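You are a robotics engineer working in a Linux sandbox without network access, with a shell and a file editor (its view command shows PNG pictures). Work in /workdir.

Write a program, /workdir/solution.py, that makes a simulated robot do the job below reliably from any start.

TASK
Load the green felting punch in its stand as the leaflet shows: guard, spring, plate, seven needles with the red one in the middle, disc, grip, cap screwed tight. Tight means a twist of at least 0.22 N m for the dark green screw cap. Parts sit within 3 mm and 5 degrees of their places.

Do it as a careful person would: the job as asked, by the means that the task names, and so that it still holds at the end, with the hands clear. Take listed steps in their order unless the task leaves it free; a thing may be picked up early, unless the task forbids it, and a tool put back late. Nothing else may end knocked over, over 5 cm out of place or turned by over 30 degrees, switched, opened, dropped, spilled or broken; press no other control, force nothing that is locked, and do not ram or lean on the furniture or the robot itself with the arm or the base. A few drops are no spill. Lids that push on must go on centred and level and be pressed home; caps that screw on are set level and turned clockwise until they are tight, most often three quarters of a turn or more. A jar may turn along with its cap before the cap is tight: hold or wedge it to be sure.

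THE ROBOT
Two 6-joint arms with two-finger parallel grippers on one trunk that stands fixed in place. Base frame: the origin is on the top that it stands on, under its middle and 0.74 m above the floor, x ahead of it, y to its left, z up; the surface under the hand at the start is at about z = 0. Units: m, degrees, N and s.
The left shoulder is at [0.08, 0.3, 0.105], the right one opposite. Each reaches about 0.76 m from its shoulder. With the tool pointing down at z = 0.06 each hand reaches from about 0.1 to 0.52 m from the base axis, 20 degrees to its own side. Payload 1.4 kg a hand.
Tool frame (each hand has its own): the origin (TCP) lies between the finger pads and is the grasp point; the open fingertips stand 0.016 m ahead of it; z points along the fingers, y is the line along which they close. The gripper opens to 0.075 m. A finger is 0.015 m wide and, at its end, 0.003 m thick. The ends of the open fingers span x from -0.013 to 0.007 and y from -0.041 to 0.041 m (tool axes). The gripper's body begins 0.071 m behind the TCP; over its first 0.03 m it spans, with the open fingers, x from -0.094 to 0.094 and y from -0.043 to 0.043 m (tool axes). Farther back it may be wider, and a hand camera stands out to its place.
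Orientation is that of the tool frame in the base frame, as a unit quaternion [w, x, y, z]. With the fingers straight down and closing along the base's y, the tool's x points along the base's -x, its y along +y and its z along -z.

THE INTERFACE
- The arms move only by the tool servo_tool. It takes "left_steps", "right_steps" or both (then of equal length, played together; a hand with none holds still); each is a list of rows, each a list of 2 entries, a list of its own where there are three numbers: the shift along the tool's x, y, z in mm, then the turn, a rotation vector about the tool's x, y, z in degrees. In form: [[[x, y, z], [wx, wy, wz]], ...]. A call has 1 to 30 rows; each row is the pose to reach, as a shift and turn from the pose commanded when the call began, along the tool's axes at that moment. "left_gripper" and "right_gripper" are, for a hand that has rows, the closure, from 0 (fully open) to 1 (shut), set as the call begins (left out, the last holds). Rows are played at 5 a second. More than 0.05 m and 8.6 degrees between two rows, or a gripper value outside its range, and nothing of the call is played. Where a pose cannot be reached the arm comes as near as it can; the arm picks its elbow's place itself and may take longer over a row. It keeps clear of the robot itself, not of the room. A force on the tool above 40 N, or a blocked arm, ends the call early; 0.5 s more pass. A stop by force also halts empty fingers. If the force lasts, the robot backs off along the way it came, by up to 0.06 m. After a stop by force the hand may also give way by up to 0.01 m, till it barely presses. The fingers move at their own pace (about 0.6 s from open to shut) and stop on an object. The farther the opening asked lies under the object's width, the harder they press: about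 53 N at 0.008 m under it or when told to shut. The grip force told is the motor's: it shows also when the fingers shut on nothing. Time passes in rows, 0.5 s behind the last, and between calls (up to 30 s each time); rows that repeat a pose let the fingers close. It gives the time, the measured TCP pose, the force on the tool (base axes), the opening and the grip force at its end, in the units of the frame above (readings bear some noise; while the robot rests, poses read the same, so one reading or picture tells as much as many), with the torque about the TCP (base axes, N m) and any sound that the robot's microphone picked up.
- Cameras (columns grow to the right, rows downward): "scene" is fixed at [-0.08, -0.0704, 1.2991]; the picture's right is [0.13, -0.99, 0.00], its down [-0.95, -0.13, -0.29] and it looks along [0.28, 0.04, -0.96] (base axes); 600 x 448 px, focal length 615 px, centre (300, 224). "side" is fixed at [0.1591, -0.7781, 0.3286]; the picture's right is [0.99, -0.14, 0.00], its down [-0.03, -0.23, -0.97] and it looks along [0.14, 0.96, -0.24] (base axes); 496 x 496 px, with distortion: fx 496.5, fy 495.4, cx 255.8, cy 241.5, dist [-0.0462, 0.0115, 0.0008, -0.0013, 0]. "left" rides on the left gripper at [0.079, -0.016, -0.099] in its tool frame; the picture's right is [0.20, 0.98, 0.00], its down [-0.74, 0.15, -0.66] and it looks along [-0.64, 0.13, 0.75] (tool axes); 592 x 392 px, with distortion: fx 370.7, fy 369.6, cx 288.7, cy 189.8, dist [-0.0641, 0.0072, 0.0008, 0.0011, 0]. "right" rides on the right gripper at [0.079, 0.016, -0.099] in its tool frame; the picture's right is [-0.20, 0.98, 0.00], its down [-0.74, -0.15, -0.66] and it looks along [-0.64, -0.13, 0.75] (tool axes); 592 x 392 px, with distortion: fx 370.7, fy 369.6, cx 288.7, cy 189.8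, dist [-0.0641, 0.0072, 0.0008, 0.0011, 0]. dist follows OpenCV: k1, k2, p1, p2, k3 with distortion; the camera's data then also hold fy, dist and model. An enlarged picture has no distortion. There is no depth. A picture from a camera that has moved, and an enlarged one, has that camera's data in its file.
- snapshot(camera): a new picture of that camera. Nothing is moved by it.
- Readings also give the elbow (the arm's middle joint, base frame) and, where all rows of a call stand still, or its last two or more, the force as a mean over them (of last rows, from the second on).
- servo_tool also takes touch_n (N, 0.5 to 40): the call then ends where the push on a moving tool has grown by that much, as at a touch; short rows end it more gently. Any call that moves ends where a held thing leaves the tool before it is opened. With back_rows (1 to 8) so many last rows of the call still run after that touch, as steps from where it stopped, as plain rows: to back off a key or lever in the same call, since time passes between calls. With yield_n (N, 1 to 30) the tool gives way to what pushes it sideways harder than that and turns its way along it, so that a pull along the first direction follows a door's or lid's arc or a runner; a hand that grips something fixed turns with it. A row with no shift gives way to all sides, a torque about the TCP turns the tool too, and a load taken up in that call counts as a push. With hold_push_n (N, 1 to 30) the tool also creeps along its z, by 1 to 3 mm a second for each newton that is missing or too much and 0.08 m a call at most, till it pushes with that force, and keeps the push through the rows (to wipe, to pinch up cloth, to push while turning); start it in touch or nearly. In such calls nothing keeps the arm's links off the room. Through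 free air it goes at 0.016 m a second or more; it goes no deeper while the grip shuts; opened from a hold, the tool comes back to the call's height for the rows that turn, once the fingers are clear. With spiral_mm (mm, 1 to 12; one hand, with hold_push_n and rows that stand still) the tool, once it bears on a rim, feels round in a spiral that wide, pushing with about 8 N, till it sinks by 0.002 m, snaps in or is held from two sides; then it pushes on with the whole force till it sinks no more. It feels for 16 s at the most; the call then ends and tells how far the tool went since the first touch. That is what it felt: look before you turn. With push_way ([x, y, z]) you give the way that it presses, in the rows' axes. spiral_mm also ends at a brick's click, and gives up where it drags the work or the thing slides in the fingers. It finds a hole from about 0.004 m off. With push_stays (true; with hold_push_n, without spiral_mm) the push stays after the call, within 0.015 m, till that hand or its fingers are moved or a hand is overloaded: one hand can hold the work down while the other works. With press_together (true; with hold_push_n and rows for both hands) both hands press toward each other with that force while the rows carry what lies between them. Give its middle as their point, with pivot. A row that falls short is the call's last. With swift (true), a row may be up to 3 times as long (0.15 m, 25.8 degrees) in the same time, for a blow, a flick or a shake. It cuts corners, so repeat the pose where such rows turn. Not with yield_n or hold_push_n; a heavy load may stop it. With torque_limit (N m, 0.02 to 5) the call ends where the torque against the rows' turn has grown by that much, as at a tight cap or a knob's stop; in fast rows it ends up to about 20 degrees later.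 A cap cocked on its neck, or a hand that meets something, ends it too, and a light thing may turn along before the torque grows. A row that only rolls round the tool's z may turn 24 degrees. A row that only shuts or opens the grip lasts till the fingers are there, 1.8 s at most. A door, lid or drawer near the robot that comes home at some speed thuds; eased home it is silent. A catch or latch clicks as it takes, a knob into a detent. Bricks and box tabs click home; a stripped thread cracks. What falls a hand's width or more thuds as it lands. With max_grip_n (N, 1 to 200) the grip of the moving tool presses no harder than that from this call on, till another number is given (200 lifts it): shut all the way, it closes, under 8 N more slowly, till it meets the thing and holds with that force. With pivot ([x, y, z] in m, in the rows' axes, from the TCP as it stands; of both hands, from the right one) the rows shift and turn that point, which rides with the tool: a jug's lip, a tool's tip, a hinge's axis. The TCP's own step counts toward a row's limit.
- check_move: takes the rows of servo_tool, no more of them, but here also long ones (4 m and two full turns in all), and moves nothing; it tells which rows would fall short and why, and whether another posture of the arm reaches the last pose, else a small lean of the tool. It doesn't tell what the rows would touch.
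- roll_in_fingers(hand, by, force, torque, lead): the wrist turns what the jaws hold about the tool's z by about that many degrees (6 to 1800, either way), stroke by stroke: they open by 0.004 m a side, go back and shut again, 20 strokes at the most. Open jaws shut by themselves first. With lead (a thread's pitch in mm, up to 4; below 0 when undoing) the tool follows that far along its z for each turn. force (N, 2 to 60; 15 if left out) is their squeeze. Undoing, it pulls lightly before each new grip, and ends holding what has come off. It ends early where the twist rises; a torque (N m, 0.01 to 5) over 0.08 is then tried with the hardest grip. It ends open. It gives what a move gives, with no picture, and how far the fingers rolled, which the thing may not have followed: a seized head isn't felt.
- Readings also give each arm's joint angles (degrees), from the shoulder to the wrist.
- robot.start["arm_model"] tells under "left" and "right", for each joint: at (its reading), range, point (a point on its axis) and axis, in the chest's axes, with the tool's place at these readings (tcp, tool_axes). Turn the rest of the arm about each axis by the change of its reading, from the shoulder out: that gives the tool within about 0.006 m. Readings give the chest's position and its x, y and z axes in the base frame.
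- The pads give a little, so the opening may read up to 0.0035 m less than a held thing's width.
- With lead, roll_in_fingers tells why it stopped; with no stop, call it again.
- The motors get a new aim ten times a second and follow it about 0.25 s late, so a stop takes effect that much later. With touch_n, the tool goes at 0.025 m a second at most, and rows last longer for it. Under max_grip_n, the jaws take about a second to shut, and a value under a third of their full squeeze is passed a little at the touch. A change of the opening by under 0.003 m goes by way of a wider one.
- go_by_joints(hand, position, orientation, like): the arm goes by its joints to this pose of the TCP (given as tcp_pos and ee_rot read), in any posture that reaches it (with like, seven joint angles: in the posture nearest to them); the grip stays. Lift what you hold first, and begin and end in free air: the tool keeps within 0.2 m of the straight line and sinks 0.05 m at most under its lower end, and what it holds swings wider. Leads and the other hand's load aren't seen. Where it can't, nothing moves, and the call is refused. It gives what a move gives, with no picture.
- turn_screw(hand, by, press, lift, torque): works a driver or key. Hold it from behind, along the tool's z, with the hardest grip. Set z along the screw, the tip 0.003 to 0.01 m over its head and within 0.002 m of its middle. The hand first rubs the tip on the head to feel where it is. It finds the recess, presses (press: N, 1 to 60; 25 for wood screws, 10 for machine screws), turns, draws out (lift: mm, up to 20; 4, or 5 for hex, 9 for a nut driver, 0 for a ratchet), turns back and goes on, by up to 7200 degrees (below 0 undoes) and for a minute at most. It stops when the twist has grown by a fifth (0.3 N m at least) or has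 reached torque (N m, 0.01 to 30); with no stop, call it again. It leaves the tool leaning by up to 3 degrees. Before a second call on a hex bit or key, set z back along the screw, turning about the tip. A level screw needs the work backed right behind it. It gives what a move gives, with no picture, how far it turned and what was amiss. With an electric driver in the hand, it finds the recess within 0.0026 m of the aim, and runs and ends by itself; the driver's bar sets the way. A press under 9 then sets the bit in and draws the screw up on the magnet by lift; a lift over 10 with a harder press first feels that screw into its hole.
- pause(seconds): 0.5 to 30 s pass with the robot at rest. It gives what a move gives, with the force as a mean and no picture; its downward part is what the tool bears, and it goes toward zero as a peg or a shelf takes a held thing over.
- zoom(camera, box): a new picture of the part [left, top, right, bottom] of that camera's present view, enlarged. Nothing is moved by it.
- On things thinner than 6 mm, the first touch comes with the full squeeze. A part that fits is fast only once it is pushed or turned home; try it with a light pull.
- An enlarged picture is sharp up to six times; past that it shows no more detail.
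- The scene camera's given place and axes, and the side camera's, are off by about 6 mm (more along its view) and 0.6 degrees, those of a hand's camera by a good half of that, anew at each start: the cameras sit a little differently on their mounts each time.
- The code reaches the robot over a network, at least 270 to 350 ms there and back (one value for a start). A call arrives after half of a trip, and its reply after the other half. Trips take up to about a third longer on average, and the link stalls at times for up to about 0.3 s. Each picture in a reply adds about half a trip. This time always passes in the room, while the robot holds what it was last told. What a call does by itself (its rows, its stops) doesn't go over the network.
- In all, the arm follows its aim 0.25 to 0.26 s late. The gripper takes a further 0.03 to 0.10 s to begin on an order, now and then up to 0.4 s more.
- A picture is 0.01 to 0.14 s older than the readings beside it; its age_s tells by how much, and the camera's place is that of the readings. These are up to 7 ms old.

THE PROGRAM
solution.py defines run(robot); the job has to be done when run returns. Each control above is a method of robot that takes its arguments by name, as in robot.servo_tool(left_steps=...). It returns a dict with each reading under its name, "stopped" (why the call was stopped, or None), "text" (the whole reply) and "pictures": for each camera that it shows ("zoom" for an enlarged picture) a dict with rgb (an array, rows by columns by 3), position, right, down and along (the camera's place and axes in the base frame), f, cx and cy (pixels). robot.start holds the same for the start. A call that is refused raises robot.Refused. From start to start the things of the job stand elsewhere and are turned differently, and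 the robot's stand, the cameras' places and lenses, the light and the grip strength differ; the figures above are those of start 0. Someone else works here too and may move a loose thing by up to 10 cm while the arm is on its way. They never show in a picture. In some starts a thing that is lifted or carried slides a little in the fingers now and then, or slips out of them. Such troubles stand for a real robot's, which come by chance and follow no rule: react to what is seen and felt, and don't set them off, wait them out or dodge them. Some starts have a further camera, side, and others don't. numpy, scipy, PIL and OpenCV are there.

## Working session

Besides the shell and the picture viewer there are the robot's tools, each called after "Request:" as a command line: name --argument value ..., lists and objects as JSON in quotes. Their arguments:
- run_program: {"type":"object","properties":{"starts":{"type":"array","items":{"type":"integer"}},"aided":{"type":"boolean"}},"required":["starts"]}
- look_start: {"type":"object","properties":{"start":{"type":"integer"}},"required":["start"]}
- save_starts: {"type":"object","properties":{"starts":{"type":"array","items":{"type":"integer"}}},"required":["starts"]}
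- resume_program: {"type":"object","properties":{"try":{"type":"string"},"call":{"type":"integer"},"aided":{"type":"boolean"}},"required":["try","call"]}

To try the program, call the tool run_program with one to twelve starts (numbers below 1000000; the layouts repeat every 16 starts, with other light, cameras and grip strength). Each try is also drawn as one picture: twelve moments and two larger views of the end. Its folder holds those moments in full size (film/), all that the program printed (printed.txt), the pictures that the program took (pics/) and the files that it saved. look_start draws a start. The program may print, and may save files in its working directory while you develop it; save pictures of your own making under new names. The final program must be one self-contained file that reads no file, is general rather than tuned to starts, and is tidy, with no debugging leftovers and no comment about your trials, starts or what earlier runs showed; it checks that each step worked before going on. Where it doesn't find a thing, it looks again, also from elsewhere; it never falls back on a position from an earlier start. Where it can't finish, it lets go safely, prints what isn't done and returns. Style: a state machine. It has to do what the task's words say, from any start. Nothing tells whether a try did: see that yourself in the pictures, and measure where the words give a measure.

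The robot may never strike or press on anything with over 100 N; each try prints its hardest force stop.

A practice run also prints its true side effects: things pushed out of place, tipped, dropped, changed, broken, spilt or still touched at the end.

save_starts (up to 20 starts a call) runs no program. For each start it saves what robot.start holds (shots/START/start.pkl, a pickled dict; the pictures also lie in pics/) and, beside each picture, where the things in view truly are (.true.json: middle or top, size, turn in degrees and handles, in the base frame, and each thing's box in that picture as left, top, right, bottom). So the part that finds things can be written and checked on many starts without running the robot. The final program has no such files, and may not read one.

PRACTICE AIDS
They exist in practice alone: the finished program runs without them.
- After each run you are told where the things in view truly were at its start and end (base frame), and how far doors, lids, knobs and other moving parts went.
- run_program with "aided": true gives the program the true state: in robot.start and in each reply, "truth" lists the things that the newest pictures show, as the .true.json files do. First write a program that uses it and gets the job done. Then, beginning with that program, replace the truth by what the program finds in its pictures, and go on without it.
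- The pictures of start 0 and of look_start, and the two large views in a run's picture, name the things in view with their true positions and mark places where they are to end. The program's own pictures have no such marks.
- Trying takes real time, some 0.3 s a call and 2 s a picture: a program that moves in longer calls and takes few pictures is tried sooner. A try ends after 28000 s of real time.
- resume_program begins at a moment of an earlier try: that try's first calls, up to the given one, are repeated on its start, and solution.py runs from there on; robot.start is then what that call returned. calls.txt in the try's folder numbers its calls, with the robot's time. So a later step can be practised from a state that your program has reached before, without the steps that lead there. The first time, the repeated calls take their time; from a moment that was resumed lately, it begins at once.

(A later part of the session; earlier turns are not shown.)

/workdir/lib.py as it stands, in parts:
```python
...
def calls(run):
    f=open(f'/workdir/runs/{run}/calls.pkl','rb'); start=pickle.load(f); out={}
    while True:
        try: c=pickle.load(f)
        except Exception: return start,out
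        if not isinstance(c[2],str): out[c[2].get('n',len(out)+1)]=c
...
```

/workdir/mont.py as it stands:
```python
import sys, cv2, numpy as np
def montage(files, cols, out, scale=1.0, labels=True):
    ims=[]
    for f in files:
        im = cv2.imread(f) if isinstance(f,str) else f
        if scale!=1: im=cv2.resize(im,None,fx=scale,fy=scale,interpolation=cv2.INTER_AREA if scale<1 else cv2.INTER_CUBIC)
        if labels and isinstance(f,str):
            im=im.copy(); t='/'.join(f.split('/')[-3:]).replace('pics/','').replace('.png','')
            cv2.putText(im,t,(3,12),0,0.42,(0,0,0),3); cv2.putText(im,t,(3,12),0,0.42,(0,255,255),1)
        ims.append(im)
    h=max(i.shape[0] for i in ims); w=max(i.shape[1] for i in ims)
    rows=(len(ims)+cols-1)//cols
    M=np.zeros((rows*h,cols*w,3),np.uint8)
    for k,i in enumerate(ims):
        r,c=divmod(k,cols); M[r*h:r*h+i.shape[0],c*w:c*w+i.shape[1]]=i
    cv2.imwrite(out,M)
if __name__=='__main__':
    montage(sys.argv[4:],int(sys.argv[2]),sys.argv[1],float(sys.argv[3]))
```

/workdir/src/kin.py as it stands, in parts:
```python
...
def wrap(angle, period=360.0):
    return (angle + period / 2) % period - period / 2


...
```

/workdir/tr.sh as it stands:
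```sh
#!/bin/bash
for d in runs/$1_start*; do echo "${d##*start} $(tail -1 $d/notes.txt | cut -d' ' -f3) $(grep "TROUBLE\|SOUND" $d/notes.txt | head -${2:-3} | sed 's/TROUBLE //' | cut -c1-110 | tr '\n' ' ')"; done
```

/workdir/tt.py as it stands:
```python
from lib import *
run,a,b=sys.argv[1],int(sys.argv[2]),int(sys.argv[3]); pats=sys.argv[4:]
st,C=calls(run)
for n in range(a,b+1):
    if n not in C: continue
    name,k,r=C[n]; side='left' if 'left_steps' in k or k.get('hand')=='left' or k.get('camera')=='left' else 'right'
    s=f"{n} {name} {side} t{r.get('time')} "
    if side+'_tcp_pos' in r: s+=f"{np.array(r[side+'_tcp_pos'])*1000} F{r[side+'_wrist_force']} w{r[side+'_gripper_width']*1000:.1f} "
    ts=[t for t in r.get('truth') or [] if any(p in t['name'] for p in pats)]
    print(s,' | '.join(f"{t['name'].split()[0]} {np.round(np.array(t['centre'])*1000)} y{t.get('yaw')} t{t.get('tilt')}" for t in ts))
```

Request:
run_program --starts '[44,45,46,47,48,49,50,35,56,57,38,39]' --aided true

```text
start 44: the program ran to its end; ended at 301 s after 205 calls; force stops 0; side effects: none; picture: runs/018_start44/film.png
truly, at the start (base frame, m): clear guard tube middle [0.133, 0.03, 0.018], turned -136.0 degrees; guard spring middle [0.218, 0.035, 0.012], turned -109.0 degrees; white needle plate middle [0.222, 0.232, 0.013], turned 106.0 degrees; red topped needle middle [0.329, 0.117, 0.047], turned -1.0 degrees; yellow topped needle middle [0.331, 0.237, 0.047], turned -1.0 degrees; yellow topped needle middle [0.331, 0.207, 0.047], turned -1.0 degrees; yellow topped needle middle [0.33, 0.177, 0.047], turned -1.0 degrees; yellow topped needle middle [0.329, 0.147, 0.047], turned -1.0 degrees; black pressure disc middle [0.262, -0.237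, 0.007], turned 169.0 degrees; orange grip ring middle [0.135, -0.069, 0.01], turned -108.0 degrees; dark green screw cap middle [0.179, -0.156, 0.022], turned -77.0 degrees; beech needle rack middle [0.327, 0.147, 0.023], turned -91.0 degrees; folded teal t-shirt middle [0.293, -0.424, 0.03], turned -89.0 degrees; folded teal t-shirt middle [0.299, -0.419, 0.01], turned -91.0 degrees; mended teal t-shirt middle [0.549, -0.417, 0.033], its own corners (two of the hem, then the upper outer ends) [[0.451, -0.443, 0.002], [0.542, -0.455, 0.002], [0.622, -0.484, 0.003], [0.508, -0.348, 0.003]], the middle of its top edge [0.651, -0.383, 0.009], 22% lying open; green punch barrel middle [0.265, -0.08, 0.07], turned -90.0 degrees
truly, at the end (base frame, m): clear guard tube middle [0.133, 0.03, 0.018], turned -136.0 degrees; guard spring middle [0.218, 0.035, 0.012], turned -109.0 degrees; white needle plate middle [0.222, 0.232, 0.013], turned 106.0 degrees; red topped needle middle [0.387, 0.128, 0.001], turned -128.0 degrees; yellow topped needle middle [0.441, 0.231, 0.003], turned 94.0 degrees; yellow topped needle middle [0.424, 0.185, 0.003], turned 61.0 degrees; yellow topped needle middle [0.437, 0.183, 0.003], turned -66.0 degrees; yellow topped needle middle [0.403, 0.093, 0.001], turned 111.0 degrees; black pressure disc middle [0.262, -0.237, 0.007], turned 169.0 degrees; orange grip ring middle [0.135, -0.069, 0.01], turned -108.0 degrees; dark green screw cap middle [0.179, -0.156, 0.022], turned -77.0 degrees; beech needle rack middle [0.328, 0.147, 0.023], turned -91.0 degrees; folded teal t-shirt middle [0.293, -0.424, 0.03], turned -89.0 degrees; folded teal t-shirt middle [0.299, -0.419, 0.01], turned -91.0 degrees; punch leaflet middle [0.539, 0.01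, 0.133], turned -111.0 degrees; mended teal t-shirt middle [0.549, -0.417, 0.033], its own corners (two of the hem, then the upper outer ends) [[0.451, -0.443, 0.002], [0.542, -0.455, 0.002], [0.622, -0.484, 0.003], [0.508, -0.348, 0.003]], the middle of its top edge [0.651, -0.383, 0.009], 22% lying open
Not done: disc, grip, cap, tightening the cap

start 45: the program ran to its end; ended at 300 s after 210 calls; force stops 0; side effects: none; picture: runs/018_start45/film.png
truly, at the start (base frame, m): clear guard tube middle [0.236, 0.228, 0.018], turned 90.0 degrees; guard spring middle [0.213, 0.16, 0.012], turned -118.0 degrees; white needle plate middle [0.004, 0.114, 0.013], turned -178.0 degrees; red topped needle middle [0.334, 0.071, 0.047], turned 1.0 degrees; yellow topped needle middle [0.334, 0.041, 0.047], turned 1.0 degrees; black pressure disc middle [0.079, -0.075, 0.007], turned 102.0 degrees; orange grip ring middle [0.207, -0.154, 0.01], turned -76.0 degrees; dark green screw cap middle [0.316, -0.192, 0.022], turned -158.0 degrees; mended teal t-shirt middle [0.499, -0.367, 0.033], its own corners (two of the hem, then the upper outer ends) [[0.401, -0.393, 0.002], [0.492, -0.405, 0.002], [0.572, -0.434, 0.003], [0.458, -0.298, 0.003]], the middle of its top edge [0.601, -0.333, 0.009], 22% lying open; punch leaflet middle [0.501, 0.105, 0.133], turned -88.0 degrees; beech needle rack middle [0.331, 0.101, 0.023], turned -89.0 degrees; folded teal t-shirt middle [0.243, -0.374, 0.03], turned -89.0 degrees; folded teal t-shirt middle [0.249, -0.369, 0.01], turned -91.0 degrees; green punch barrel middle [0.215, -0.03, 0.07], turned -90.0 degrees
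truly, at the end (base frame, m): clear guard tube middle [0.236, 0.228, 0.018], turned 90.0 degrees; guard spring middle [0.213, 0.16, 0.012], turned -118.0 degrees; white needle plate middle [0.004, 0.114, 0.013], turned -178.0 degrees; red topped needle middle [0.391, 0.06, 0.001], turned 4.0 degrees; yellow topped needle middle [0.39, 0.017, 0.002], turned -166.0 degrees; yellow topped needle middle [0.385, 0.029, 0.002], turned -29.0 degrees; yellow topped needle middle [0.378, 0.162, 0.003], turned -163.0 degrees; yellow topped needle middle [0.383, 0.136, 0.002], turned 21.0 degrees; yellow topped needle middle [0.376, 0.161, 0.001], turned 160.0 degrees; black pressure disc middle [0.079, -0.075, 0.007], turned 102.0 degrees; orange grip ring middle [0.207, -0.154, 0.01], turned -76.0 degrees; dark green screw cap middle [0.316, -0.192, 0.022], turned -158.0 degrees; punch leaflet middle [0.501, 0.105, 0.133], turned -88.0 degrees; beech needle rack middle [0.332, 0.101, 0.023], turned -89.0 degrees; folded teal t-shirt middle [0.243, -0.374, 0.03], turned -89.0 degrees; folded teal t-shirt middle [0.249, -0.369, 0.01], turned -91.0 degrees
Not done: disc, grip, cap, tightening the cap

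start 46: the program ran to its end; ended at 315 s after 216 calls; force stops 0; side effects: none; picture: runs/018_start46/film.png
truly, at the start (base frame, m): clear guard tube middle [0.125, -0.159, 0.018], turned -71.0 degrees; guard spring middle [0.165, 0.071, 0.012], turned -88.0 degrees; white needle plate middle [0.106, 0.087, 0.013], turned -65.0 degrees; yellow topped needle middle [0.343, 0.209, 0.047], turned -7.0 degrees; yellow topped needle middle [0.339, 0.179, 0.047], turned -7.0 degrees; black pressure disc middle [0.347, -0.195, 0.007], turned -6.0 degrees; orange grip ring middle [0.208, -0.185, 0.01], turned 58.0 degrees; dark green screw cap middle [0.144, -0.056, 0.022], turned 112.0 degrees; folded teal t-shirt middle [0.293, -0.424, 0.03], turned -89.0 degrees; folded teal t-shirt middle [0.299, -0.419, 0.01], turned -91.0 degrees; mended teal t-shirt middle [0.549, -0.417, 0.033], its own corners (two of the hem, then the upper outer ends) [[0.451, -0.443, 0.002], [0.542, -0.455, 0.002], [0.622, -0.484, 0.003], [0.508, -0.348, 0.003]], the middle of its top edge [0.651, -0.383, 0.009], 22% lying open; beech needle rack middle [0.329, 0.12, 0.023], turned -97.0 degrees; punch leaflet middle [0.49, 0.072, 0.133], turned -91.0 degrees; green punch barrel middle [0.265, -0.08, 0.07], turned -90.0 degrees
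truly, at the end (base frame, m): clear guard tube middle [0.125, -0.159, 0.018], turned -71.0 degrees; guard spring middle [0.165, 0.071, 0.012], turned -88.0 degrees; white needle plate middle [0.106, 0.087, 0.013], turned -65.0 degrees; yellow topped needle middle [0.386, 0.099, 0.001], turned -6.0 degrees; yellow topped needle middle [0.403, 0.18, 0.028], turned -160.0 degrees; yellow topped needle middle [0.391, 0.167, 0.027], turned -166.0 degrees; yellow topped needle middle [0.375, 0.084, 0.001], turned 13.0 degrees; black pressure disc middle [0.347, -0.195, 0.007], turned -6.0 degrees; orange grip ring middle [0.208, -0.185, 0.01], turned 58.0 degrees; dark green screw cap middle [0.144, -0.056, 0.022], turned 112.0 degrees; beech needle rack middle [0.33, 0.121, 0.023], turned -97.0 degrees; punch leaflet middle [0.49, 0.072, 0.133], turned -91.0 degrees; folded teal t-shirt middle [0.293, -0.424, 0.03], turned -89.0 degrees; folded teal t-shirt middle [0.299, -0.419, 0.01], turned -91.0 degrees; green punch barrel middle [0.265, -0.08, 0.07], turned -90.0 degrees; mended teal t-shirt middle [0.549, -0.417, 0.033], its own corners (two of the hem, then the upper outer ends) [[0.451, -0.443, 0.002], [0.542, -0.455, 0.002], [0.622, -0.484, 0.003], [0.508, -0.348, 0.003]], the middle of its top edge [0.651, -0.383, 0.009], 22% lying open
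Not done: disc, grip, cap, tightening the cap

start 47: the program ran to its end; ended at 131 s after 97 calls; force stops 0; side effects: none; picture: runs/018_start47/film.png
truly, at the start (base frame, m): clear guard tube middle [0.232, 0.155, 0.018], turned 91.0 degrees; guard spring middle [0.241, 0.059, 0.012], turned -105.0 degrees; white needle plate middle [0.301, 0.255, 0.013], turned 123.0 degrees; red topped needle middle [0.373, 0.06, 0.047], turned 17.0 degrees; yellow topped needle middle [0.381, 0.031, 0.047], turned 17.0 degrees; yellow topped needle middle [0.39, 0.002, 0.047], turned 17.0 degrees; yellow topped needle middle [0.338, 0.175, 0.047], turned 17.0 degrees; yellow topped needle middle [0.347, 0.146, 0.047], turned 17.0 degrees; yellow topped needle middle [0.355, 0.117, 0.047], turned 17.0 degrees; yellow topped needle middle [0.364, 0.089, 0.047], turned 17.0 degrees; black pressure disc middle [0.141, -0.16, 0.007], turned 1.0 degrees; orange grip ring middle [0.376, -0.166, 0.01], turned 60.0 degrees; dark green screw cap middle [0.162, -0.067, 0.022], turned 57.0 degrees; folded teal t-shirt middle [0.293, -0.424, 0.03], turned -89.0 degrees; folded teal t-shirt middle [0.299, -0.419, 0.01], turned -91.0 degrees; mended teal t-shirt middle [0.549, -0.417, 0.033], its own corners (two of the hem, then the upper outer ends) [[0.451, -0.443, 0.002], [0.542, -0.455, 0.002], [0.622, -0.484, 0.003], [0.508, -0.348, 0.003]], the middle of its top edge [0.651, -0.383, 0.009], 22% lying open
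truly, at the end (base frame, m): clear guard tube middle [0.232, 0.155, 0.018], turned 91.0 degrees; guard spring middle [0.241, 0.059, 0.012], turned -105.0 degrees; white needle plate middle [0.301, 0.255, 0.013], turned 123.0 degrees; red topped needle middle [0.373, 0.06, 0.047], turned 17.0 degrees; yellow topped needle middle [0.382, 0.032, 0.047], turned 17.0 degrees; yellow topped needle middle [0.423, 0.057, 0.003], turned 9.0 degrees; yellow topped needle middle [0.338, 0.175, 0.047], turned 17.0 degrees; yellow topped needle middle [0.347, 0.146, 0.047], turned 17.0 degrees; yellow topped needle middle [0.356, 0.118, 0.047], turned 17.0 degrees; yellow topped needle middle [0.364, 0.089, 0.047], turned 17.0 degrees; black pressure disc middle [0.141, -0.16, 0.007], turned 1.0 degrees; orange grip ring middle [0.376, -0.166, 0.01], turned 60.0 degrees; dark green screw cap middle [0.162, -0.067, 0.022], turned 57.0 degrees; punch leaflet middle [0.54, -0.068, 0.133], turned -88.0 degrees; beech needle rack middle [0.362, 0.088, 0.023], turned -73.0 degrees; green punch barrel middle [0.265, -0.08, 0.07], turned -90.0 degrees
Not done: red needle, needle 1, needle 2, needle 3, needle 4, needle 5, needle 6, disc, grip, cap, tightening the cap

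start 48: the program ran to its end; ended at 300 s after 210 calls; force stops 0; side effects: none; picture: runs/018_start48/film.png
truly, at the start (base frame, m): clear guard tube middle [0.395, 0.05, 0.018], turned -106.0 degrees; guard spring middle [0.127, 0.062, 0.012], turned -66.0 degrees; white needle plate middle [0.171, 0.214, 0.013], turned -75.0 degrees; yellow topped needle middle [0.313, 0.026, 0.047], turned -4.0 degrees; black pressure disc middle [0.386, -0.07, 0.007], turned 136.0 degrees; orange grip ring middle [0.265, -0.167, 0.01], turned -101.0 degrees; dark green screw cap middle [0.318, -0.26, 0.022], turned -25.0 degrees; folded teal t-shirt middle [0.293, -0.424, 0.03], turned -89.0 degrees; folded teal t-shirt middle [0.299, -0.419, 0.01], turned -91.0 degrees; beech needle rack middle [0.318, 0.116, 0.023], turned -94.0 degrees; mended teal t-shirt middle [0.549, -0.417, 0.033], its own corners (two of the hem, then the upper outer ends) [[0.451, -0.443, 0.002], [0.542, -0.455, 0.002], [0.622, -0.484, 0.003], [0.508, -0.348, 0.003]], the middle of its top edge [0.651, -0.383, 0.009], 22% lying open; green punch barrel middle [0.265, -0.08, 0.07], turned -90.0 degrees; punch leaflet middle [0.575, -0.021, 0.133], turned -78.0 degrees
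truly, at the end (base frame, m): clear guard tube middle [0.395, 0.05, 0.018], turned -106.0 degrees; guard spring middle [0.127, 0.062, 0.012], turned -66.0 degrees; white needle plate middle [0.171, 0.214, 0.013], turned -75.0 degrees; red topped needle middle [0.374, 0.106, 0.001], turned 35.0 degrees; yellow topped needle middle [0.357, 0.075, 0.001], turned 5.0 degrees; yellow topped needle middle [0.326, -0.009, 0.008], turned 171.0 degrees; yellow topped needle middle [0.419, 0.193, 0.001], turned 80.0 degrees; yellow topped needle middle [0.406, 0.146, 0.001], turned 66.0 degrees; yellow topped needle middle [0.413, 0.12, 0.001], turned -122.0 degrees; yellow topped needle middle [0.409, 0.083, 0.001], turned -171.0 degrees; black pressure disc middle [0.386, -0.07, 0.007], turned 136.0 degrees; orange grip ring middle [0.265, -0.167, 0.01], turned -101.0 degrees; dark green screw cap middle [0.318, -0.26, 0.022], turned -25.0 degrees; beech needle rack middle [0.319, 0.116, 0.023], turned -94.0 degrees; folded teal t-shirt middle [0.293, -0.424, 0.03], turned -89.0 degrees; folded teal t-shirt middle [0.299, -0.419, 0.01], turned -91.0 degrees
Not done: disc, grip, cap, tightening the cap

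start 49: the program ran to its end; ended at 295 s after 205 calls; force stops 0; side effects: none; picture: runs/018_start49/film.png
truly, at the start (base frame, m): clear guard tube middle [0.138, -0.154, 0.018], turned -65.0 degrees; guard spring middle [0.267, 0.175, 0.012], turned -53.0 degrees; white needle plate middle [0.204, 0.316, 0.013], turned -54.0 degrees; red topped needle middle [0.393, 0.207, 0.047], turned 11.0 degrees; yellow topped needle middle [0.399, 0.178, 0.047], turned 11.0 degrees; yellow topped needle middle [0.371, 0.325, 0.047], turned 11.0 degrees; yellow topped needle middle [0.376, 0.296, 0.047], turned 11.0 degrees; yellow topped needle middle [0.382, 0.266, 0.047], turned 11.0 degrees; yellow topped needle middle [0.388, 0.237, 0.047], turned 11.0 degrees; black pressure disc middle [0.286, -0.114, 0.007], turned -72.0 degrees; orange grip ring middle [0.37, -0.115, 0.01], turned -105.0 degrees; dark green screw cap middle [0.133, 0.028, 0.022], turned 114.0 degrees; beech needle rack middle [0.385, 0.236, 0.023], turned -79.0 degrees; folded teal t-shirt middle [0.293, -0.324, 0.03], turned -89.0 degrees; folded teal t-shirt middle [0.299, -0.319, 0.01], turned -91.0 degrees; mended teal t-shirt middle [0.549, -0.317, 0.033], its own corners (two of the hem, then the upper outer ends) [[0.451, -0.343, 0.002], [0.542, -0.355, 0.002], [0.622, -0.384, 0.003], [0.508, -0.248, 0.003]], the middle of its top edge [0.651, -0.283, 0.009], 22% lying open
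truly, at the end (base frame, m): clear guard tube middle [0.138, -0.154, 0.018], turned -65.0 degrees; guard spring middle [0.267, 0.175, 0.012], turned -53.0 degrees; white needle plate middle [0.204, 0.316, 0.013], turned -54.0 degrees; red topped needle middle [0.416, 0.251, 0.001], turned -175.0 degrees; yellow topped needle middle [0.444, 0.145, 0.001], turned 171.0 degrees; yellow topped needle middle [0.445, 0.185, 0.003], turned -14.0 degrees; yellow topped needle middle [0.453, 0.357, 0.001], turned 132.0 degrees; yellow topped needle middle [0.456, 0.333, 0.001], turned 147.0 degrees; yellow topped needle middle [0.491, 0.339, 0.001], turned -42.0 degrees; yellow topped needle middle [0.449, 0.284, 0.001], turned 162.0 degrees; black pressure disc middle [0.286, -0.114, 0.007], turned -72.0 degrees; orange grip ring middle [0.37, -0.115, 0.01], turned -105.0 degrees; dark green screw cap middle [0.133, 0.028, 0.022], turned 114.0 degrees; beech needle rack middle [0.386, 0.237, 0.023], turned -79.0 degrees; folded teal t-shirt middle [0.293, -0.324, 0.03], turned -89.0 degrees; folded teal t-shirt middle [0.299, -0.319, 0.01], turned -91.0 degrees
Not done: disc, grip, cap, tightening the cap

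start 50: the program ran to its end; ended at 168 s after 120 calls; force stops 0; side effects: none; picture: runs/018_start50/film.png
truly, at the start (base frame, m): clear guard tube middle [0.068, 0.125, 0.018], turned 61.0 degrees; guard spring middle [0.165, 0.087, 0.012], turned -122.0 degrees; white needle plate middle [0.237, 0.305, 0.013], turned 40.0 degrees; yellow topped needle middle [0.347, 0.057, 0.047], turned 9.0 degrees; black pressure disc middle [0.172, -0.013, 0.007], turned 178.0 degrees; orange grip ring middle [0.193, -0.204, 0.01], turned -86.0 degrees; dark green screw cap middle [0.374, -0.064, 0.022], turned 128.0 degrees; folded teal t-shirt middle [0.293, -0.424, 0.03], turned -89.0 degrees; folded teal t-shirt middle [0.299, -0.419, 0.01], turned -91.0 degrees; beech needle rack middle [0.336, 0.116, 0.023], turned -81.0 degrees; mended teal t-shirt middle [0.549, -0.417, 0.033], its own corners (two of the hem, then the upper outer ends) [[0.451, -0.443, 0.002], [0.542, -0.455, 0.002], [0.622, -0.484, 0.003], [0.508, -0.348, 0.003]], the middle of its top edge [0.651, -0.383, 0.009], 22% lying open; green punch barrel middle [0.265, -0.08, 0.07], turned -90.0 degrees; punch leaflet middle [0.547, 0.057, 0.133], turned -83.0 degrees
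truly, at the end (base frame, m): clear guard tube middle [0.068, 0.125, 0.018], turned 61.0 degrees; guard spring middle [0.165, 0.087, 0.012], turned -122.0 degrees; white needle plate middle [0.237, 0.305, 0.013], turned 40.0 degrees; red topped needle middle [0.342, 0.087, 0.047], turned 9.0 degrees; yellow topped needle middle [0.419, 0.044, 0.002], turned -29.0 degrees; yellow topped needle middle [0.415, 0.009, 0.001], turned -60.0 degrees; yellow topped needle middle [0.324, 0.205, 0.047], turned 9.0 degrees; yellow topped needle middle [0.329, 0.176, 0.047], turned 9.0 degrees; yellow topped needle middle [0.333, 0.146, 0.047], turned 9.0 degrees; yellow topped needle middle [0.338, 0.116, 0.047], turned 9.0 degrees; black pressure disc middle [0.172, -0.013, 0.007], turned 178.0 degrees; orange grip ring middle [0.193, -0.204, 0.01], turned -86.0 degrees; dark green screw cap middle [0.374, -0.064, 0.022], turned 128.0 degrees; beech needle rack middle [0.336, 0.116, 0.023], turned -81.0 degrees; punch leaflet middle [0.547, 0.057, 0.133], turned -83.0 degrees; green punch barrel middle [0.265, -0.08, 0.07], turned -90.0 degrees
Not done: needle 1, needle 2, needle 3, needle 4, needle 5, needle 6, disc, grip, cap, tightening the cap

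start 35: the program ran to its end; ended at 305 s after 207 calls; force stops 0; side effects: none; picture: runs/018_start35/film.png
truly, at the start (base frame, m): clear guard tube middle [0.194, 0.193, 0.018], turned -83.0 degrees; guard spring middle [0.188, 0.114, 0.012], turned -128.0 degrees; white needle plate middle [0.253, 0.206, 0.013], turned -9.0 degrees; yellow topped needle middle [0.338, 0.22, 0.047], turned -2.0 degrees; yellow topped needle middle [0.337, 0.19, 0.047], turned -2.0 degrees; yellow topped needle middle [0.335, 0.13, 0.047], turned -2.0 degrees; black pressure disc middle [0.259, -0.19, 0.007], turned 130.0 degrees; orange grip ring middle [0.119, -0.12, 0.01], turned -69.0 degrees; dark green screw cap middle [0.197, 0.014, 0.022], turned 94.0 degrees; beech needle rack middle [0.333, 0.13, 0.023], turned -92.0 degrees; punch leaflet middle [0.512, 0.112, 0.133], turned -86.0 degrees; folded teal t-shirt middle [0.293, -0.424, 0.03], turned -89.0 degrees; folded teal t-shirt middle [0.299, -0.419, 0.01], turned -91.0 degrees; mended teal t-shirt middle [0.549, -0.417, 0.033], its own corners (two of the hem, then the upper outer ends) [[0.451, -0.443, 0.002], [0.542, -0.455, 0.002], [0.622, -0.484, 0.003], [0.508, -0.348, 0.003]], the middle of its top edge [0.651, -0.383, 0.009], 22% lying open; green punch barrel middle [0.265, -0.08, 0.07], turned -90.0 degrees
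truly, at the end (base frame, m): clear guard tube middle [0.194, 0.193, 0.018], turned -83.0 degrees; guard spring middle [0.188, 0.114, 0.012], turned -128.0 degrees; white needle plate middle [0.253, 0.206, 0.013], turned -9.0 degrees; red topped needle middle [0.419, 0.055, 0.001], turned -1.0 degrees; yellow topped needle middle [0.38, 0.055, 0.005], turned -130.0 degrees; yellow topped needle middle [0.346, 0.001, 0.001], turned -41.0 degrees; yellow topped needle middle [0.391, 0.18, 0.001], turned -174.0 degrees; yellow topped needle middle [0.414, 0.151, 0.001], turned 1.0 degrees; yellow topped needle middle [0.378, 0.191, 0.005], turned 26.0 degrees; yellow topped needle middle [0.402, 0.085, 0.001], turned 172.0 degrees; black pressure disc middle [0.259, -0.19, 0.007], turned 130.0 degrees; orange grip ring middle [0.119, -0.12, 0.01], turned -69.0 degrees; dark green screw cap middle [0.197, 0.014, 0.022], turned 94.0 degrees; beech needle rack middle [0.334, 0.13, 0.023], turned -91.0 degrees; punch leaflet middle [0.512, 0.112, 0.133], turned -86.0 degrees; folded teal t-shirt middle [0.293, -0.424, 0.03], turned -89.0 degrees
Not done: disc, grip, cap, tightening the cap

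start 56: the program ran to its end; ended at 304 s after 210 calls; force stops 0; side effects: none; picture: runs/018_start56/film.png
truly, at the start (base frame, m): clear guard tube middle [0.158, -0.126, 0.018], turned 1.0 degrees; guard spring middle [0.245, 0.095, 0.012], turned 167.0 degrees; white needle plate middle [0.181, 0.246, 0.013], turned 12.0 degrees; yellow topped needle middle [0.404, 0.234, 0.047], turned -21.0 degrees; yellow topped needle middle [0.393, 0.206, 0.047], turned -21.0 degrees; yellow topped needle middle [0.382, 0.178, 0.047], turned -21.0 degrees; black pressure disc middle [0.383, -0.007, 0.007], turned -50.0 degrees; orange grip ring middle [0.389, -0.122, 0.01], turned -158.0 degrees; dark green screw cap middle [0.194, -0.02, 0.022], turned -178.0 degrees; beech needle rack middle [0.369, 0.151, 0.023], turned -111.0 degrees; folded teal t-shirt middle [0.293, -0.424, 0.03], turned -89.0 degrees; folded teal t-shirt middle [0.299, -0.419, 0.01], turned -91.0 degrees; mended teal t-shirt middle [0.549, -0.417, 0.033], its own corners (two of the hem, then the upper outer ends) [[0.451, -0.443, 0.002], [0.542, -0.455, 0.002], [0.622, -0.484, 0.003], [0.508, -0.348, 0.003]], the middle of its top edge [0.651, -0.383, 0.009], 22% lying open; green punch barrel middle [0.265, -0.08, 0.07], turned -90.0 degrees; punch leaflet middle [0.566, 0.003, 0.133], turned -88.0 degrees
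truly, at the end (base frame, m): clear guard tube middle [0.158, -0.126, 0.018], turned 1.0 degrees; guard spring middle [0.245, 0.095, 0.012], turned 167.0 degrees; white needle plate middle [0.181, 0.246, 0.013], turned 12.0 degrees; yellow topped needle middle [0.361, -0.012, 0.001], turned -166.0 degrees; yellow topped needle middle [0.486, 0.226, 0.002], turned -88.0 degrees; yellow topped needle middle [0.457, 0.22, 0.001], turned 132.0 degrees; yellow topped needle middle [0.421, 0.196, 0.001], turned 156.0 degrees; yellow topped needle middle [0.43, 0.121, 0.001], turned 53.0 degrees; black pressure disc middle [0.383, -0.007, 0.007], turned -50.0 degrees; orange grip ring middle [0.389, -0.122, 0.01], turned -158.0 degrees; dark green screw cap middle [0.194, -0.02, 0.022], turned -178.0 degrees; beech needle rack middle [0.372, 0.151, 0.023], turned -111.0 degrees; folded teal t-shirt middle [0.293, -0.424, 0.03], turned -89.0 degrees; folded teal t-shirt middle [0.299, -0.419, 0.01], turned -91.0 degrees; punch leaflet middle [0.566, 0.003, 0.133], turned -88.0 degrees; mended teal t-shirt middle [0.549, -0.417, 0.033], its own corners (two of the hem, then the upper outer ends) [[0.451, -0.443, 0.002], [0.542, -0.455, 0.002], [0.622, -0.484, 0.003], [0.508, -0.348, 0.003]], the middle of its top edge [0.651, -0.383, 0.009], 22% lying open
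Not done: disc, grip, cap, tightening the cap

start 57: the program ran to its end; ended at 302 s after 206 calls; force stops 0; side effects: none; picture: runs/018_start57/film.png
truly, at the start (base frame, m): clear guard tube middle [0.357, 0.163, 0.018], turned 157.0 degrees; guard spring middle [0.157, 0.13, 0.012], turned -52.0 degrees; white needle plate middle [0.237, 0.362, 0.013], turned -84.0 degrees; red topped needle middle [0.282, 0.135, 0.047], turned 0.0 degrees; yellow topped needle middle [0.282, 0.105, 0.047], turned 0.0 degrees; yellow topped needle middle [0.282, 0.075, 0.047], turned 0.0 degrees; yellow topped needle middle [0.282, 0.255, 0.047], turned 0.0 degrees; yellow topped needle middle [0.282, 0.225, 0.047], turned 0.0 degrees; yellow topped needle middle [0.282, 0.195, 0.047], turned 0.0 degrees; yellow topped needle middle [0.282, 0.165, 0.047], turned 0.0 degrees; black pressure disc middle [0.306, -0.184, 0.007], turned -81.0 degrees; orange grip ring middle [0.174, -0.19, 0.01], turned -111.0 degrees; dark green screw cap middle [0.28, -0.116, 0.022], turned -123.0 degrees; mended teal t-shirt middle [0.499, -0.367, 0.033], its own corners (two of the hem, then the upper outer ends) [[0.401, -0.393, 0.002], [0.492, -0.405, 0.002], [0.572, -0.434, 0.003], [0.458, -0.298, 0.003]], the middle of its top edge [0.601, -0.333, 0.009], 22% lying open; folded teal t-shirt middle [0.243, -0.374, 0.03], turned -89.0 degrees; beech needle rack middle [0.28, 0.165, 0.023], turned -90.0 degrees
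truly, at the end (base frame, m): clear guard tube middle [0.357, 0.163, 0.018], turned 157.0 degrees; guard spring middle [0.157, 0.13, 0.012], turned -52.0 degrees; white needle plate middle [0.237, 0.362, 0.013], turned -84.0 degrees; red topped needle middle [0.381, 0.111, 0.001], turned -104.0 degrees; yellow topped needle middle [0.386, 0.047, 0.003], turned 62.0 degrees; yellow topped needle middle [0.376, 0.051, 0.001], turned -108.0 degrees; yellow topped needle middle [0.385, 0.258, 0.002], turned 105.0 degrees; yellow topped needle middle [0.364, 0.262, 0.001], turned 42.0 degrees; yellow topped needle middle [0.402, 0.239, 0.001], turned -51.0 degrees; yellow topped needle middle [0.362, 0.089, 0.001], turned 48.0 degrees; black pressure disc middle [0.306, -0.184, 0.007], turned -81.0 degrees; orange grip ring middle [0.174, -0.19, 0.01], turned -111.0 degrees; dark green screw cap middle [0.28, -0.116, 0.022], turned -123.0 degrees; beech needle rack middle [0.281, 0.165, 0.023], turned -90.0 degrees; folded teal t-shirt middle [0.243, -0.374, 0.03], turned -89.0 degrees; folded teal t-shirt middle [0.249, -0.369, 0.01], turned -91.0 degrees
Not done: disc, grip, cap, tightening the cap

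start 38: the program ran to its end; ended at 256 s after 180 calls; force stops 0; side effects: none; picture: runs/018_start38/film.png
truly, at the start (base frame, m): clear guard tube middle [0.163, 0.053, 0.018], turned -57.0 degrees; guard spring middle [0.177, 0.124, 0.012], turned -66.0 degrees; white needle plate middle [0.006, 0.161, 0.013], turned -163.0 degrees; yellow topped needle middle [0.265, 0.282, 0.047], turned -4.0 degrees; yellow topped needle middle [0.263, 0.252, 0.047], turned -4.0 degrees; black pressure disc middle [0.081, -0.066, 0.007], turned -106.0 degrees; orange grip ring middle [0.372, -0.202, 0.01], turned -127.0 degrees; dark green screw cap middle [0.283, -0.058, 0.022], turned 111.0 degrees; mended teal t-shirt middle [0.499, -0.367, 0.033], its own corners (two of the hem, then the upper outer ends) [[0.401, -0.393, 0.002], [0.492, -0.405, 0.002], [0.572, -0.434, 0.003], [0.458, -0.298, 0.003]], the middle of its top edge [0.601, -0.333, 0.009], 22% lying open; beech needle rack middle [0.257, 0.192, 0.023], turned -94.0 degrees; folded teal t-shirt middle [0.243, -0.374, 0.03], turned -89.0 degrees; folded teal t-shirt middle [0.249, -0.369, 0.01], turned -91.0 degrees; punch leaflet middle [0.433, 0.08, 0.133], turned -90.0 degrees; green punch barrel middle [0.215, -0.03, 0.07], turned -90.0 degrees
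truly, at the end (base frame, m): clear guard tube middle [0.163, 0.053, 0.018], turned -57.0 degrees; guard spring middle [0.177, 0.124, 0.012], turned -66.0 degrees; white needle plate middle [0.006, 0.161, 0.013], turned -163.0 degrees; red topped needle middle [0.324, 0.122, 0.002], turned 14.0 degrees; yellow topped needle middle [0.311, 0.143, 0.001], turned -144.0 degrees; yellow topped needle middle [0.323, 0.063, 0.001], turned 11.0 degrees; yellow topped needle middle [0.258, 0.296, 0.048], turned 10.0 degrees; yellow topped needle middle [0.26, 0.267, 0.048], turned -4.0 degrees; yellow topped needle middle [0.322, 0.237, 0.001], turned 10.0 degrees; yellow topped needle middle [0.304, 0.168, 0.003], turned 27.0 degrees; black pressure disc middle [0.081, -0.066, 0.007], turned -106.0 degrees; orange grip ring middle [0.372, -0.202, 0.01], turned -127.0 degrees; dark green screw cap middle [0.283, -0.058, 0.022], turned 111.0 degrees; beech needle rack middle [0.255, 0.206, 0.023], turned -92.0 degrees; folded teal t-shirt middle [0.243, -0.374, 0.03], turned -89.0 degrees; punch leaflet middle [0.433, 0.08, 0.133], turned -90.0 degrees
Not done: needle 5, needle 6, disc, grip, cap, tightening the cap

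start 39: the program ran to its end; ended at 305 s after 208 calls; force stops 0; side effects: none; picture: runs/018_start39/film.png
truly, at the start (base frame, m): clear guard tube middle [0.356, -0.137, 0.018], turned 21.0 degrees; guard spring middle [0.216, 0.058, 0.012], turned -75.0 degrees; white needle plate middle [0.256, 0.243, 0.013], turned 115.0 degrees; red topped needle middle [0.36, 0.105, 0.047], turned -20.0 degrees; yellow topped needle middle [0.35, 0.076, 0.047], turned -20.0 degrees; yellow topped needle middle [0.339, 0.048, 0.047], turned -20.0 degrees; yellow topped needle middle [0.402, 0.217, 0.047], turned -20.0 degrees; yellow topped needle middle [0.391, 0.189, 0.047], turned -20.0 degrees; yellow topped needle middle [0.381, 0.161, 0.047], turned -20.0 degrees; yellow topped needle middle [0.37, 0.133, 0.047], turned -20.0 degrees; black pressure disc middle [0.394, -0.043, 0.007], turned -41.0 degrees; orange grip ring middle [0.123, -0.084, 0.01], turned 54.0 degrees; dark green screw cap middle [0.244, -0.236, 0.022], turned 101.0 degrees; beech needle rack middle [0.368, 0.133, 0.023], turned -110.0 degrees; folded teal t-shirt middle [0.293, -0.424, 0.03], turned -89.0 degrees; folded teal t-shirt middle [0.299, -0.419, 0.01], turned -91.0 degrees
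truly, at the end (base frame, m): clear guard tube middle [0.356, -0.137, 0.018], turned 21.0 degrees; guard spring middle [0.216, 0.058, 0.012], turned -75.0 degrees; white needle plate middle [0.256, 0.243, 0.013], turned 115.0 degrees; red topped needle middle [0.389, 0.032, 0.001], turned 147.0 degrees; yellow topped needle middle [0.428, 0.015, 0.001], turned 19.0 degrees; yellow topped needle middle [0.414, -0.02, 0.001], turned -163.0 degrees; yellow topped needle middle [0.455, 0.2, 0.021], turned 86.0 degrees; yellow topped needle middle [0.436, 0.187, 0.001], turned 136.0 degrees; yellow topped needle middle [0.439, 0.132, 0.001], turned 48.0 degrees; yellow topped needle middle [0.457, 0.082, 0.001], turned 17.0 degrees; black pressure disc middle [0.394, -0.043, 0.007], turned -41.0 degrees; orange grip ring middle [0.123, -0.084, 0.01], turned 54.0 degrees; dark green screw cap middle [0.244, -0.236, 0.022], turned 101.0 degrees; beech needle rack middle [0.369, 0.133, 0.023], turned -110.0 degrees; punch leaflet middle [0.566, 0.031, 0.133], turned -89.0 degrees; folded teal t-shirt middle [0.293, -0.424, 0.03], turned -89.0 degrees
Not done: disc, grip, cap, tightening the cap
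```

```bash
cd /workdir; ./tr.sh 018; for s in 44 48 56 45 49 57 46 50 38 47 35 39; do grep DRAW runs/018_start$s/notes.txt | sed -E "s/^.*DRAW/$s/; s/ +/ /g; s/\[ /[/g; s/ \]/]/g; s/\. / /g; s/\.\]/]/g; s/grip.*lift//; s/, \[0[^]]*\]//g; s/\[0 0 0 0 0\]/0/g" | cut -c1-130; done
```

```text
35 405.26 [95] SOUND heard: thud 
38 353.75 [180] draw the left arm was stopped: stopped in row 11 (left hand): the held thing left the tool; the commande 
39 403.16 [132] SOUND heard: thud 
44 402.0 
45 399.74 
46 406.15 
47 170.85 [97] draw a pose is beyond the right arm's reach 
48 413.84 [209] SOUND heard: thud 
49 388.51 [204] SOUND heard: thud 
50 225.28 [120] draw a pose is beyond the right arm's reach 
56 404.67 
57 388.9 [169] SOUND heard: thud [205] SOUND heard: thud 
44 25.0 0 (0, 0)  0 out 0 dev [0.5 -0.5 15.2] (2) (2) (2) (0.8, 46.1) (0.8, 46.5)
44 25.0 1 (-3, 0)  0 out 0 dev [-1.2 0.1 16] (1) (1) (1) (0.8, 52.7) (0.8, 52.3)
44 25.0 2 (0, 0)  0 out 0 dev [0.6 -0.4 15.5] (0) (0) (0) (1.0, 35.7) (1.0, 36.4)
44 25.0 3 (3, 0)  [1 0 0 0 0] out [1 0 0 0 0] dev [1.3 -0.2 15.9] (2) (2) (2) (1.0, 52.6) (1.0, 52.5)
44 25.0 4 (0, 3)  0 out 0 dev [-0.1 0.5 15.6] (2) (1) (1) (1.0, 52.4) (1.0, 52.0)
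44 25.0 5 (-3, 0)  0 out 0 dev [-0.8 -0.1 16.4] (1) (1) (1) (1.0, 51.9) (1.0, 52.1)
44 25.0 6 (0, 0)  0 out 0 dev [-0.3 0.1 16.4] (1) (1) (1) (1.0, 37.1) (1.0, 36.7)
48 25.0 0 (0, 0)  0 out 0 dev [0.1 -0.5 14.3] (1) (1) (1) (0.9, 41.9) (0.9, 41.2)
48 25.0 1 (-3, 0)  0 out [1 0 0 0 0] dev [-1.3 0.5 15.2] (2) (2) (2) (0.9, 51.4) (0.9, 51.1)
48 25.0 2 (0, 0)  0 out 0 dev [0.2 -0.2 15.8] (1) (1) (1) (0.8, 53.6) (0.8, 53.1)
48 25.0 3 (3, 0)  0 out 0 dev [1 -0.2 13.3] (1) (2) (2) (1.2, 26.9) (1.2, 27.6)
48 25.0 4 (0, 3)  0 out 0 dev [0.5 1.3 15.6] (2) (1) (1) (1.2, 27.0) (1.2, 27.1)
48 25.0 5 (-3, 0)  0 out 0 dev [-1.6 0.2 15.9] (1) (1) (1) (1.2, 27.3) (1.2, 27.6)
48 25.0 6 (0, 0)  0 out 0 dev [-0.2 0.1 17.1] (2) (2) (2) (0.9, 42.3) (0.9, 42.2)
56 25.0 0 (0, 0)  [1 0 0 0 0] out [1 0 0 0 0] dev [0.7 -0.8 15.9] (0) (0) (0) (0.9, 44.7) (0.9, 44.3)
56 25.0 1 (-3, 0)  0 out 0 dev [-0.5 -0.4 15.5] (1) (1) (1) (0.9, 51.3) (0.9, 51.0)
56 25.0 2 (0, 0)  0 out 0 dev [0.2 -0.1 14.9] (1) (1) (1) (0.9, 36.6) (0.9, 36.2)
56 25.0 3 (3, 0)  [1 0 0 0 0] out [1 0 0 0 0] dev [1.4 0.5 15.2] (1) (2) (2) (0.9, 51.8) (0.9, 51.2)
56 25.0 4 (0, 3)  0 out 0 dev [1.3 1.4 14.4] (1) (1) (1) (0.9, 51.3) (0.9, 51.7)
56 25.0 5 (-3, 0)  0 out [1 0 0 0 0] dev [-0.8 0.9 15.8] (1) (1) (1) (0.9, 50.2) (0.9, 50.2)
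56 25.0 6 (0, 0)  0 out 0 dev [0.5 -0.1 15] (2) (1) (1) (0.9, 51.0) (0.9, 50.9)
45 4.0 0 (0, 0)  0 out 0 dev [-0.2 0.2 15.6] (0) (0) (0) (1.3, 20.7) (0.8, 60.4)
45 4.0 1 (-3, 0)  0 out 0 dev [-0.7 0.2 15.8] (0) (1) (1) (0.8, 60.0) (0.8, 60.5)
45 4.0 2 (0, 0)  0 out 0 dev [-0 0 15.9] (1) (2) (2) (0.8, 59.9) (0.8, 60.3)
45 4.0 3 (3, 0)  [1 0 0 0 0] out [1 -1 0 0 0] dev [1.4 -0 15.7] (1) (1) (1) (1.1, 35.9) (1.1, 35.6)
45 4.0 4 (0, 3)  [0 1 0 0 0] out [0 1 0 0 0] dev [0.5 0.9 16.1] (2) (2) (2) (0.8, 55.6) (0.8, 55.2)
45 4.0 5 (-3, 0)  0 out 0 dev [-1 0.2 15.9] (0) (0) (0) (0.8, 60.5) (0.8, 60.0)
45 4.0 6 (0, 0)  0 out 0 dev [-0.1 0.1 16.6] (1) (1) (1) (0.8, 60.0) (0.8, 60.0)
49 4.0 0 (0, 0)  0 out [1 0 0 0 0] dev [0.6 -0.3 15.8] (0) (0) (0) (0.8, 41.3) (0.8, 40.9)
49 4.0 1 (-3, 0)  0 out 0 dev [-0.8 -0.5 15.2] (1) (1) (1) (0.8, 57.8) (0.8, 57.1)
49 4.0 2 (0, 0)  0 out 0 dev [-0.2 0 14.7] (1) (1) (1) (0.8, 57.9) (0.8, 57.9)
49 4.0 3 (3, 0)  [0 1 0 0 0] out [0 1 0 0 0] dev [1.2 0.3 14.7] (1) (1) (1) (0.8, 58.2) (0.8, 58.3)
49 4.0 4 (0, 3)  0 out 0 dev [-0.4 0.7 15.8] (1) (1) (1) (0.8, 46.6) (0.8, 46.5)
49 4.0 5 (-3, 0)  0 out 0 dev [-1 -0.9 17] (1) (1) (1) (0.8, 58.2) (0.8, 58.0)
49 4.0 6 (0, 0)  0 out 0 dev [0.5 0 15.9] (2) (2) (2) (0.8, 57.8) (0.8, 58.3)
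57 4.0 0 (0, 0)  0 out 0 dev [0.3 -0.3 15.2] (2) (2) (2) (0.9, 53.9) (0.9, 54.3)
57 4.0 1 (-3, 0)  0 out 0 dev [-1.4 -0.1 15.4] (1) (1) (1) (0.9, 53.7) (0.9, 53.8)
57 4.0 2 (0, 0)  0 out 0 dev [0.3 -0.2 15.7] (1) (1) (1) (0.9, 54.3) (0.9, 53.9)
57 4.0 3 (3, 0)  [1 0 0 0 0] out [1 0 0 0 0] dev [1.2 -0.5 14.6] (1) (1) (1) (0.9, 53.7) (0.9, 54.2)
57 4.0 4 (0, 3)  0 out 0 dev [0.6 1.2 16.6] (1) (1) (1) (0.9, 54.1) (0.9, 53.7)
57 4.0 5 (-3, 0)  0 out 0 dev [-1.4 -0.2 16.7] (2) (1) (2) (0.9, 54.6) (0.9, 54.5)
57 4.0 6 (0, 0)  0 out 0 dev [0.1 -0 15.5] (1) (1) (1) (0.9, 53.9) (0.9, 53.7)
46 2.0 0 (0, 0)  0 out [1 0 0 0 0] dev [-0 0.3 15.4] (1) (1) (1) (1.0, 50.4) (1.0, 50.4)
46 2.0 1 (-3, 0)  0 out [-1 0 0 0 0] dev [-0.7 0.6 15.6] (1) (1) (1) (1.0, 49.8) (1.0, 49.9)
46 2.0 2 (0, 0)  [1 0 0 0 0] out [1 0 0 0 0] dev [0.4 -0.3 14.6] (1) (1) (1) (1.0, 48.0) (1.0, 47.0)
46 2.0 3 (3, 0)  0 out 0 dev [1.2 -1.5 15.2] (2) (2) (2) (2.1, 1.5) (1.0, 50.5)
46 2.0 4 (0, 3)  0 out 0 dev [0.5 0.6 15.7] (1) (1) (1) (0.7, 49.5) (0.7, 50.1)
46 2.0 5 (-3, 0)  0 out 0 dev [-1 -0.5 18.6] (1) (0) (0) (1.0, 50.0) (1.0, 50.0)
46 2.0 6 (0, 0)  [0 1 0 0 0] out [0 1 0 0 0] dev [0 0.1 15.9] (1) (2) (2) (1.8, 3.9) (0.7, 50.0)
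50 2.0 0 (0, 0)  0 out 0 dev [0.1 0.1 15.7] (1) (1) (1) (0.9, 52.8) (0.9, 53.0)
50 2.0 1 (-3, 0)  0 out 0 dev [-1.2 0.2 15.4] (2) (2) (2) (0.9, 53.1) (0.9, 53.2)
38 2.0 0 (0, 0)  0 out 0 dev [0.3 -0.5 16.6] (1) (1) (1) (0.9, 57.6) (0.9, 58.1)
38 2.0 1 (-3, 0)  0 out 0 dev [-0.7 0.6 16.6] (2) (2) (2) (0.9, 60.3) (0.9, 60.1)
38 2.0 2 (0, 0)  [1 0 0 0 0] out [1 0 0 1 0] dev [0.1 -0.1 16.2] (1) (1) (1) (0.9, 60.1) (0.9, 60.0)
38 2.0 3 (3, 0)  [1 0 0 0 0] out [1 0 0 0 0] dev [1.1 -0.5 15.1] (1) (1) (1) (0.9, 60.1) (0.9, 60.0)
38 2.0 4 (0, 3)  0 out [0 0 0 -1 0] dev [1 0.8 15.5] (2) (2) (2) (1.2, 29.0) (1.2, 29.4)
47 1.0 0 (0, 0)  0 out 0 dev [-0.3 -0.3 15.5] (1) (1) (1) (0.9, 56.3) (0.9, 55.9)
35 1.0 0 (0, 0)  0 out [0 0 0 1 0] dev [0.1 -0.1 14.9] (0) (0) (0) (0.9, 54.2) (0.9, 53.9)
35 1.0 1 (-3, 0)  [0 0 0 -1 0] out [0 0 0 -1 0] dev [-1 -0.5 15.1] (1) (1) (1) (0.9, 53.3) (0.9, 54.3)
35 1.0 2 (0, 0)  [0 0 0 1 0] out [0 0 0 1 0] dev [0.3 -0 15.4] (1) (1) (1) (0.9, 54.0) (0.9, 53.7)
35 1.0 3 (3, 0)  [1 0 0 0 0] out [1 0 0 0 0] dev [1.5 0.2 14.6] (1) (2) (2) (0.9, 53.7) (0.9, 53.9)
35 1.0 4 (0, 3)  0 out 0 dev [0.2 1.5 15.7] (2) (1) (1) (0.9, 53.4) (0.9, 53.8)
35 1.0 5 (-3, 0)  0 out 0 dev [-0.8 -0 17.4] (0) (0) (0) (0.9, 54.0) (0.9, 53.5)
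35 1.0 6 (0, 0)  0 out 0 dev [-0.3 0.1 15.9] (1) (1) (1) (0.9, 53.8) (0.9, 53.9)
39 1.0 0 (0, 0)  0 out [1 0 0 0 0] dev [0.1 -0.1 13.4] (1) (1) (1) (1.0, 58.1) (1.0, 58.1)
39 1.0 1 (-3, 0)  0 out 0 dev [-0.8 0.2 14.5] (0) (1) (1) (1.0, 57.6) (1.0, 57.7)
39 1.0 2 (0, 0)  0 out 0 dev [-0.4 -0.1 15.3] (0) (0) (0) (0.7, 58.1) (0.7, 58.3)
39 1.0 3 (3, 0)  0 out 0 dev [2.3 -1 15.4] (3) (4) (4) (1.7, 5.4) (1.4, 20.9)
39 1.0 4 (0, 3)  0 out 0 dev [1.4 1.4 17.1] (2) (2) (2) (1.7, 5.5) (1.4, 21.5)
39 1.0 5 (-3, 0)  0 out 0 dev [-1.1 0.5 15.6] (1) (1) (1) (1.0, 44.2) (1.0, 44.0)
39 1.0 6 (0, 0)  0 out 0 dev [0.1 -0 15.6] (1) (2) (2) (0.7, 52.7) (0.7, 52.4)
```

```bash
cd /workdir && python3 tt.py 018_start38 173 180 rack topped | sed -E 's/ +/ /g; s/\| [a-z]+ \[[0-9. ]+ [1-5]\.\][^|]*//g' | cut -c1-250; grep STOP runs/018_start38/notes.txt; cat > t.py <<'E'
from lib import *
for run,ns in(('018_start38',(177,178,179)),('017_start44',(351,352)),('017_start50',(218,219))):
    st,C=calls(run)
    for n in ns: print(run,n,{k:v for k,v in C[n][1].items() if 'steps' not in k},C[n][2]['left_grasp_force'],C[n][2]['right_grasp_force'])
# yaw twist and tilt at gripping, all draws
for run in sorted(os.listdir('runs')):
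    if run[:3] not in('014','017','018'): continue
    st,C=calls(run); out=[]
    for n,(name,k,r) in C.items():
        for s in('left','right'):
            if k.get(s+'_gripper')==1 and r[s+'_gripper_width']<.003 and C[n-1][2].get(s+'_gripper_width',0)>.005:
                p=np.array(r[s+'_tcp_pos']); f=lambda r:[t for t in r['truth'] if 'topped' in t['name']]
                A,B=f(C[n-1][2]),f(r)
                if len(A)!=len(B) or not A: continue
                d=[(abs(wrap(b['yaw']-a['yaw'])),b['tilt']) for a,b in zip(A,B)]; d=max(d); rk=lambda r:np.array([t['centre'] for t in r['truth'] if 'rack' in t['name']][0])*1000
                try: mv=np.linalg.norm(rk(C[n+2][2])-rk(r))
                except Exception: mv=-1
                out.append(f"{d[0]:.0f}/t{d[1]}"+(f" JAM{mv:.0f}" if mv>3 else ''))
    print(run,out)
E
python3 t.py
```

```text
173 servo_tool left t245.3 [259.5 256.7 90.9] F[-0.2, -0.2, 2.4] w14.2 red [324. 122. 2.] y14.0 t91 | yellow [267. 282. 47.] y-3.0 t1 | yellow [265. 252. 47.] y-3.0 t1 | beech [259. 192. 23.] y-94.0 t0
174 servo_tool left t246.6 [260.3 255.5 92.8] F[-0.2, 1.6, 0.0] w14.2 red [324. 122. 2.] y14.0 t91 | yellow [267. 282. 47.] y-3.0 t1 | yellow [265. 252. 47.] y-3.0 t1 | beech [259. 192. 23.] y-94.0 t0
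175 servo_tool left t247.8 [260.4 255.3 92.8] F[-0.5, 1.5, -0.2] w0.9 red [324. 122. 2.] y14.0 t91 | yellow [267. 283. 47.] y-3.0 t1 | yellow [266. 253. 48.] y-11.0 t1 | beech [259. 192. 23.] y-93.0 t0
176 servo_tool left t249.0 [260.4 255.3 92.7] F[-0.2, 0.9, 0.5] w0.9 red [324. 122. 2.] y14.0 t91 | yellow [267. 283. 47.] y-3.0 t1 | yellow [266. 253. 48.] y-11.0 t1 | beech [259. 192. 23.] y-93.0 t0
177 servo_tool left t251.5 [254.2 257.7 106.4] F[1.1, -0.1, -6.5] w2.0 red [324. 122. 2.] y14.0 t91 | yellow [259. 286. 62.] y-1.0 t6 | yellow [259. 258. 61.] y-8.0 t4 | beech [255. 199. 31.] y-92.0 t4
178 zoom left tNone red [324. 122. 2.] y14.0 t91 | yellow [259. 286. 63.] y-1.0 t6 | yellow [259. 258. 61.] y-8.0 t4 | beech [255. 199. 31.] y-92.0 t4
179 servo_tool left t255.1 [255.3 257.7 136.4] F[0.7, 0.0, 1.1] w0.0 red [324. 122. 2.] y14.0 t91 | yellow [258. 296. 48.] y10.0 t2 | yellow [260. 267. 48.] y-5.0 t1 | beech [255. 206. 23.] y-92.0 t0
180 go_by_joints left t256.1 [255.3 257.7 136.4] F[0.4, 0.7, -0.4] w0.0 red [324. 122. 2.] y14.0 t91 | yellow [258. 296. 48.] y10.0 t2 | yellow [260. 267. 48.] y-4.0 t1 | beech [255. 206. 23.] y-92.0 t0
[179] STOP ['stopped in row 11 (left hand): the held thing left the tool; the commanded pose is now the measured one']
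018_start38 177 {} 6.9 0.1Traceback (most recent call last):
  File "/workdir/t.py", line 4, in <module>
    for n in ns: print(run,n,{k:v for k,v in C[n][1].items() if 'steps' not in k},C[n][2]['left_grasp_force'],C[n][2]['right_grasp_force'])
                                                                                  ~~~~~~~^^^^^^^^^^^^^^^^^^^^
KeyError: 'left_grasp_force'
```

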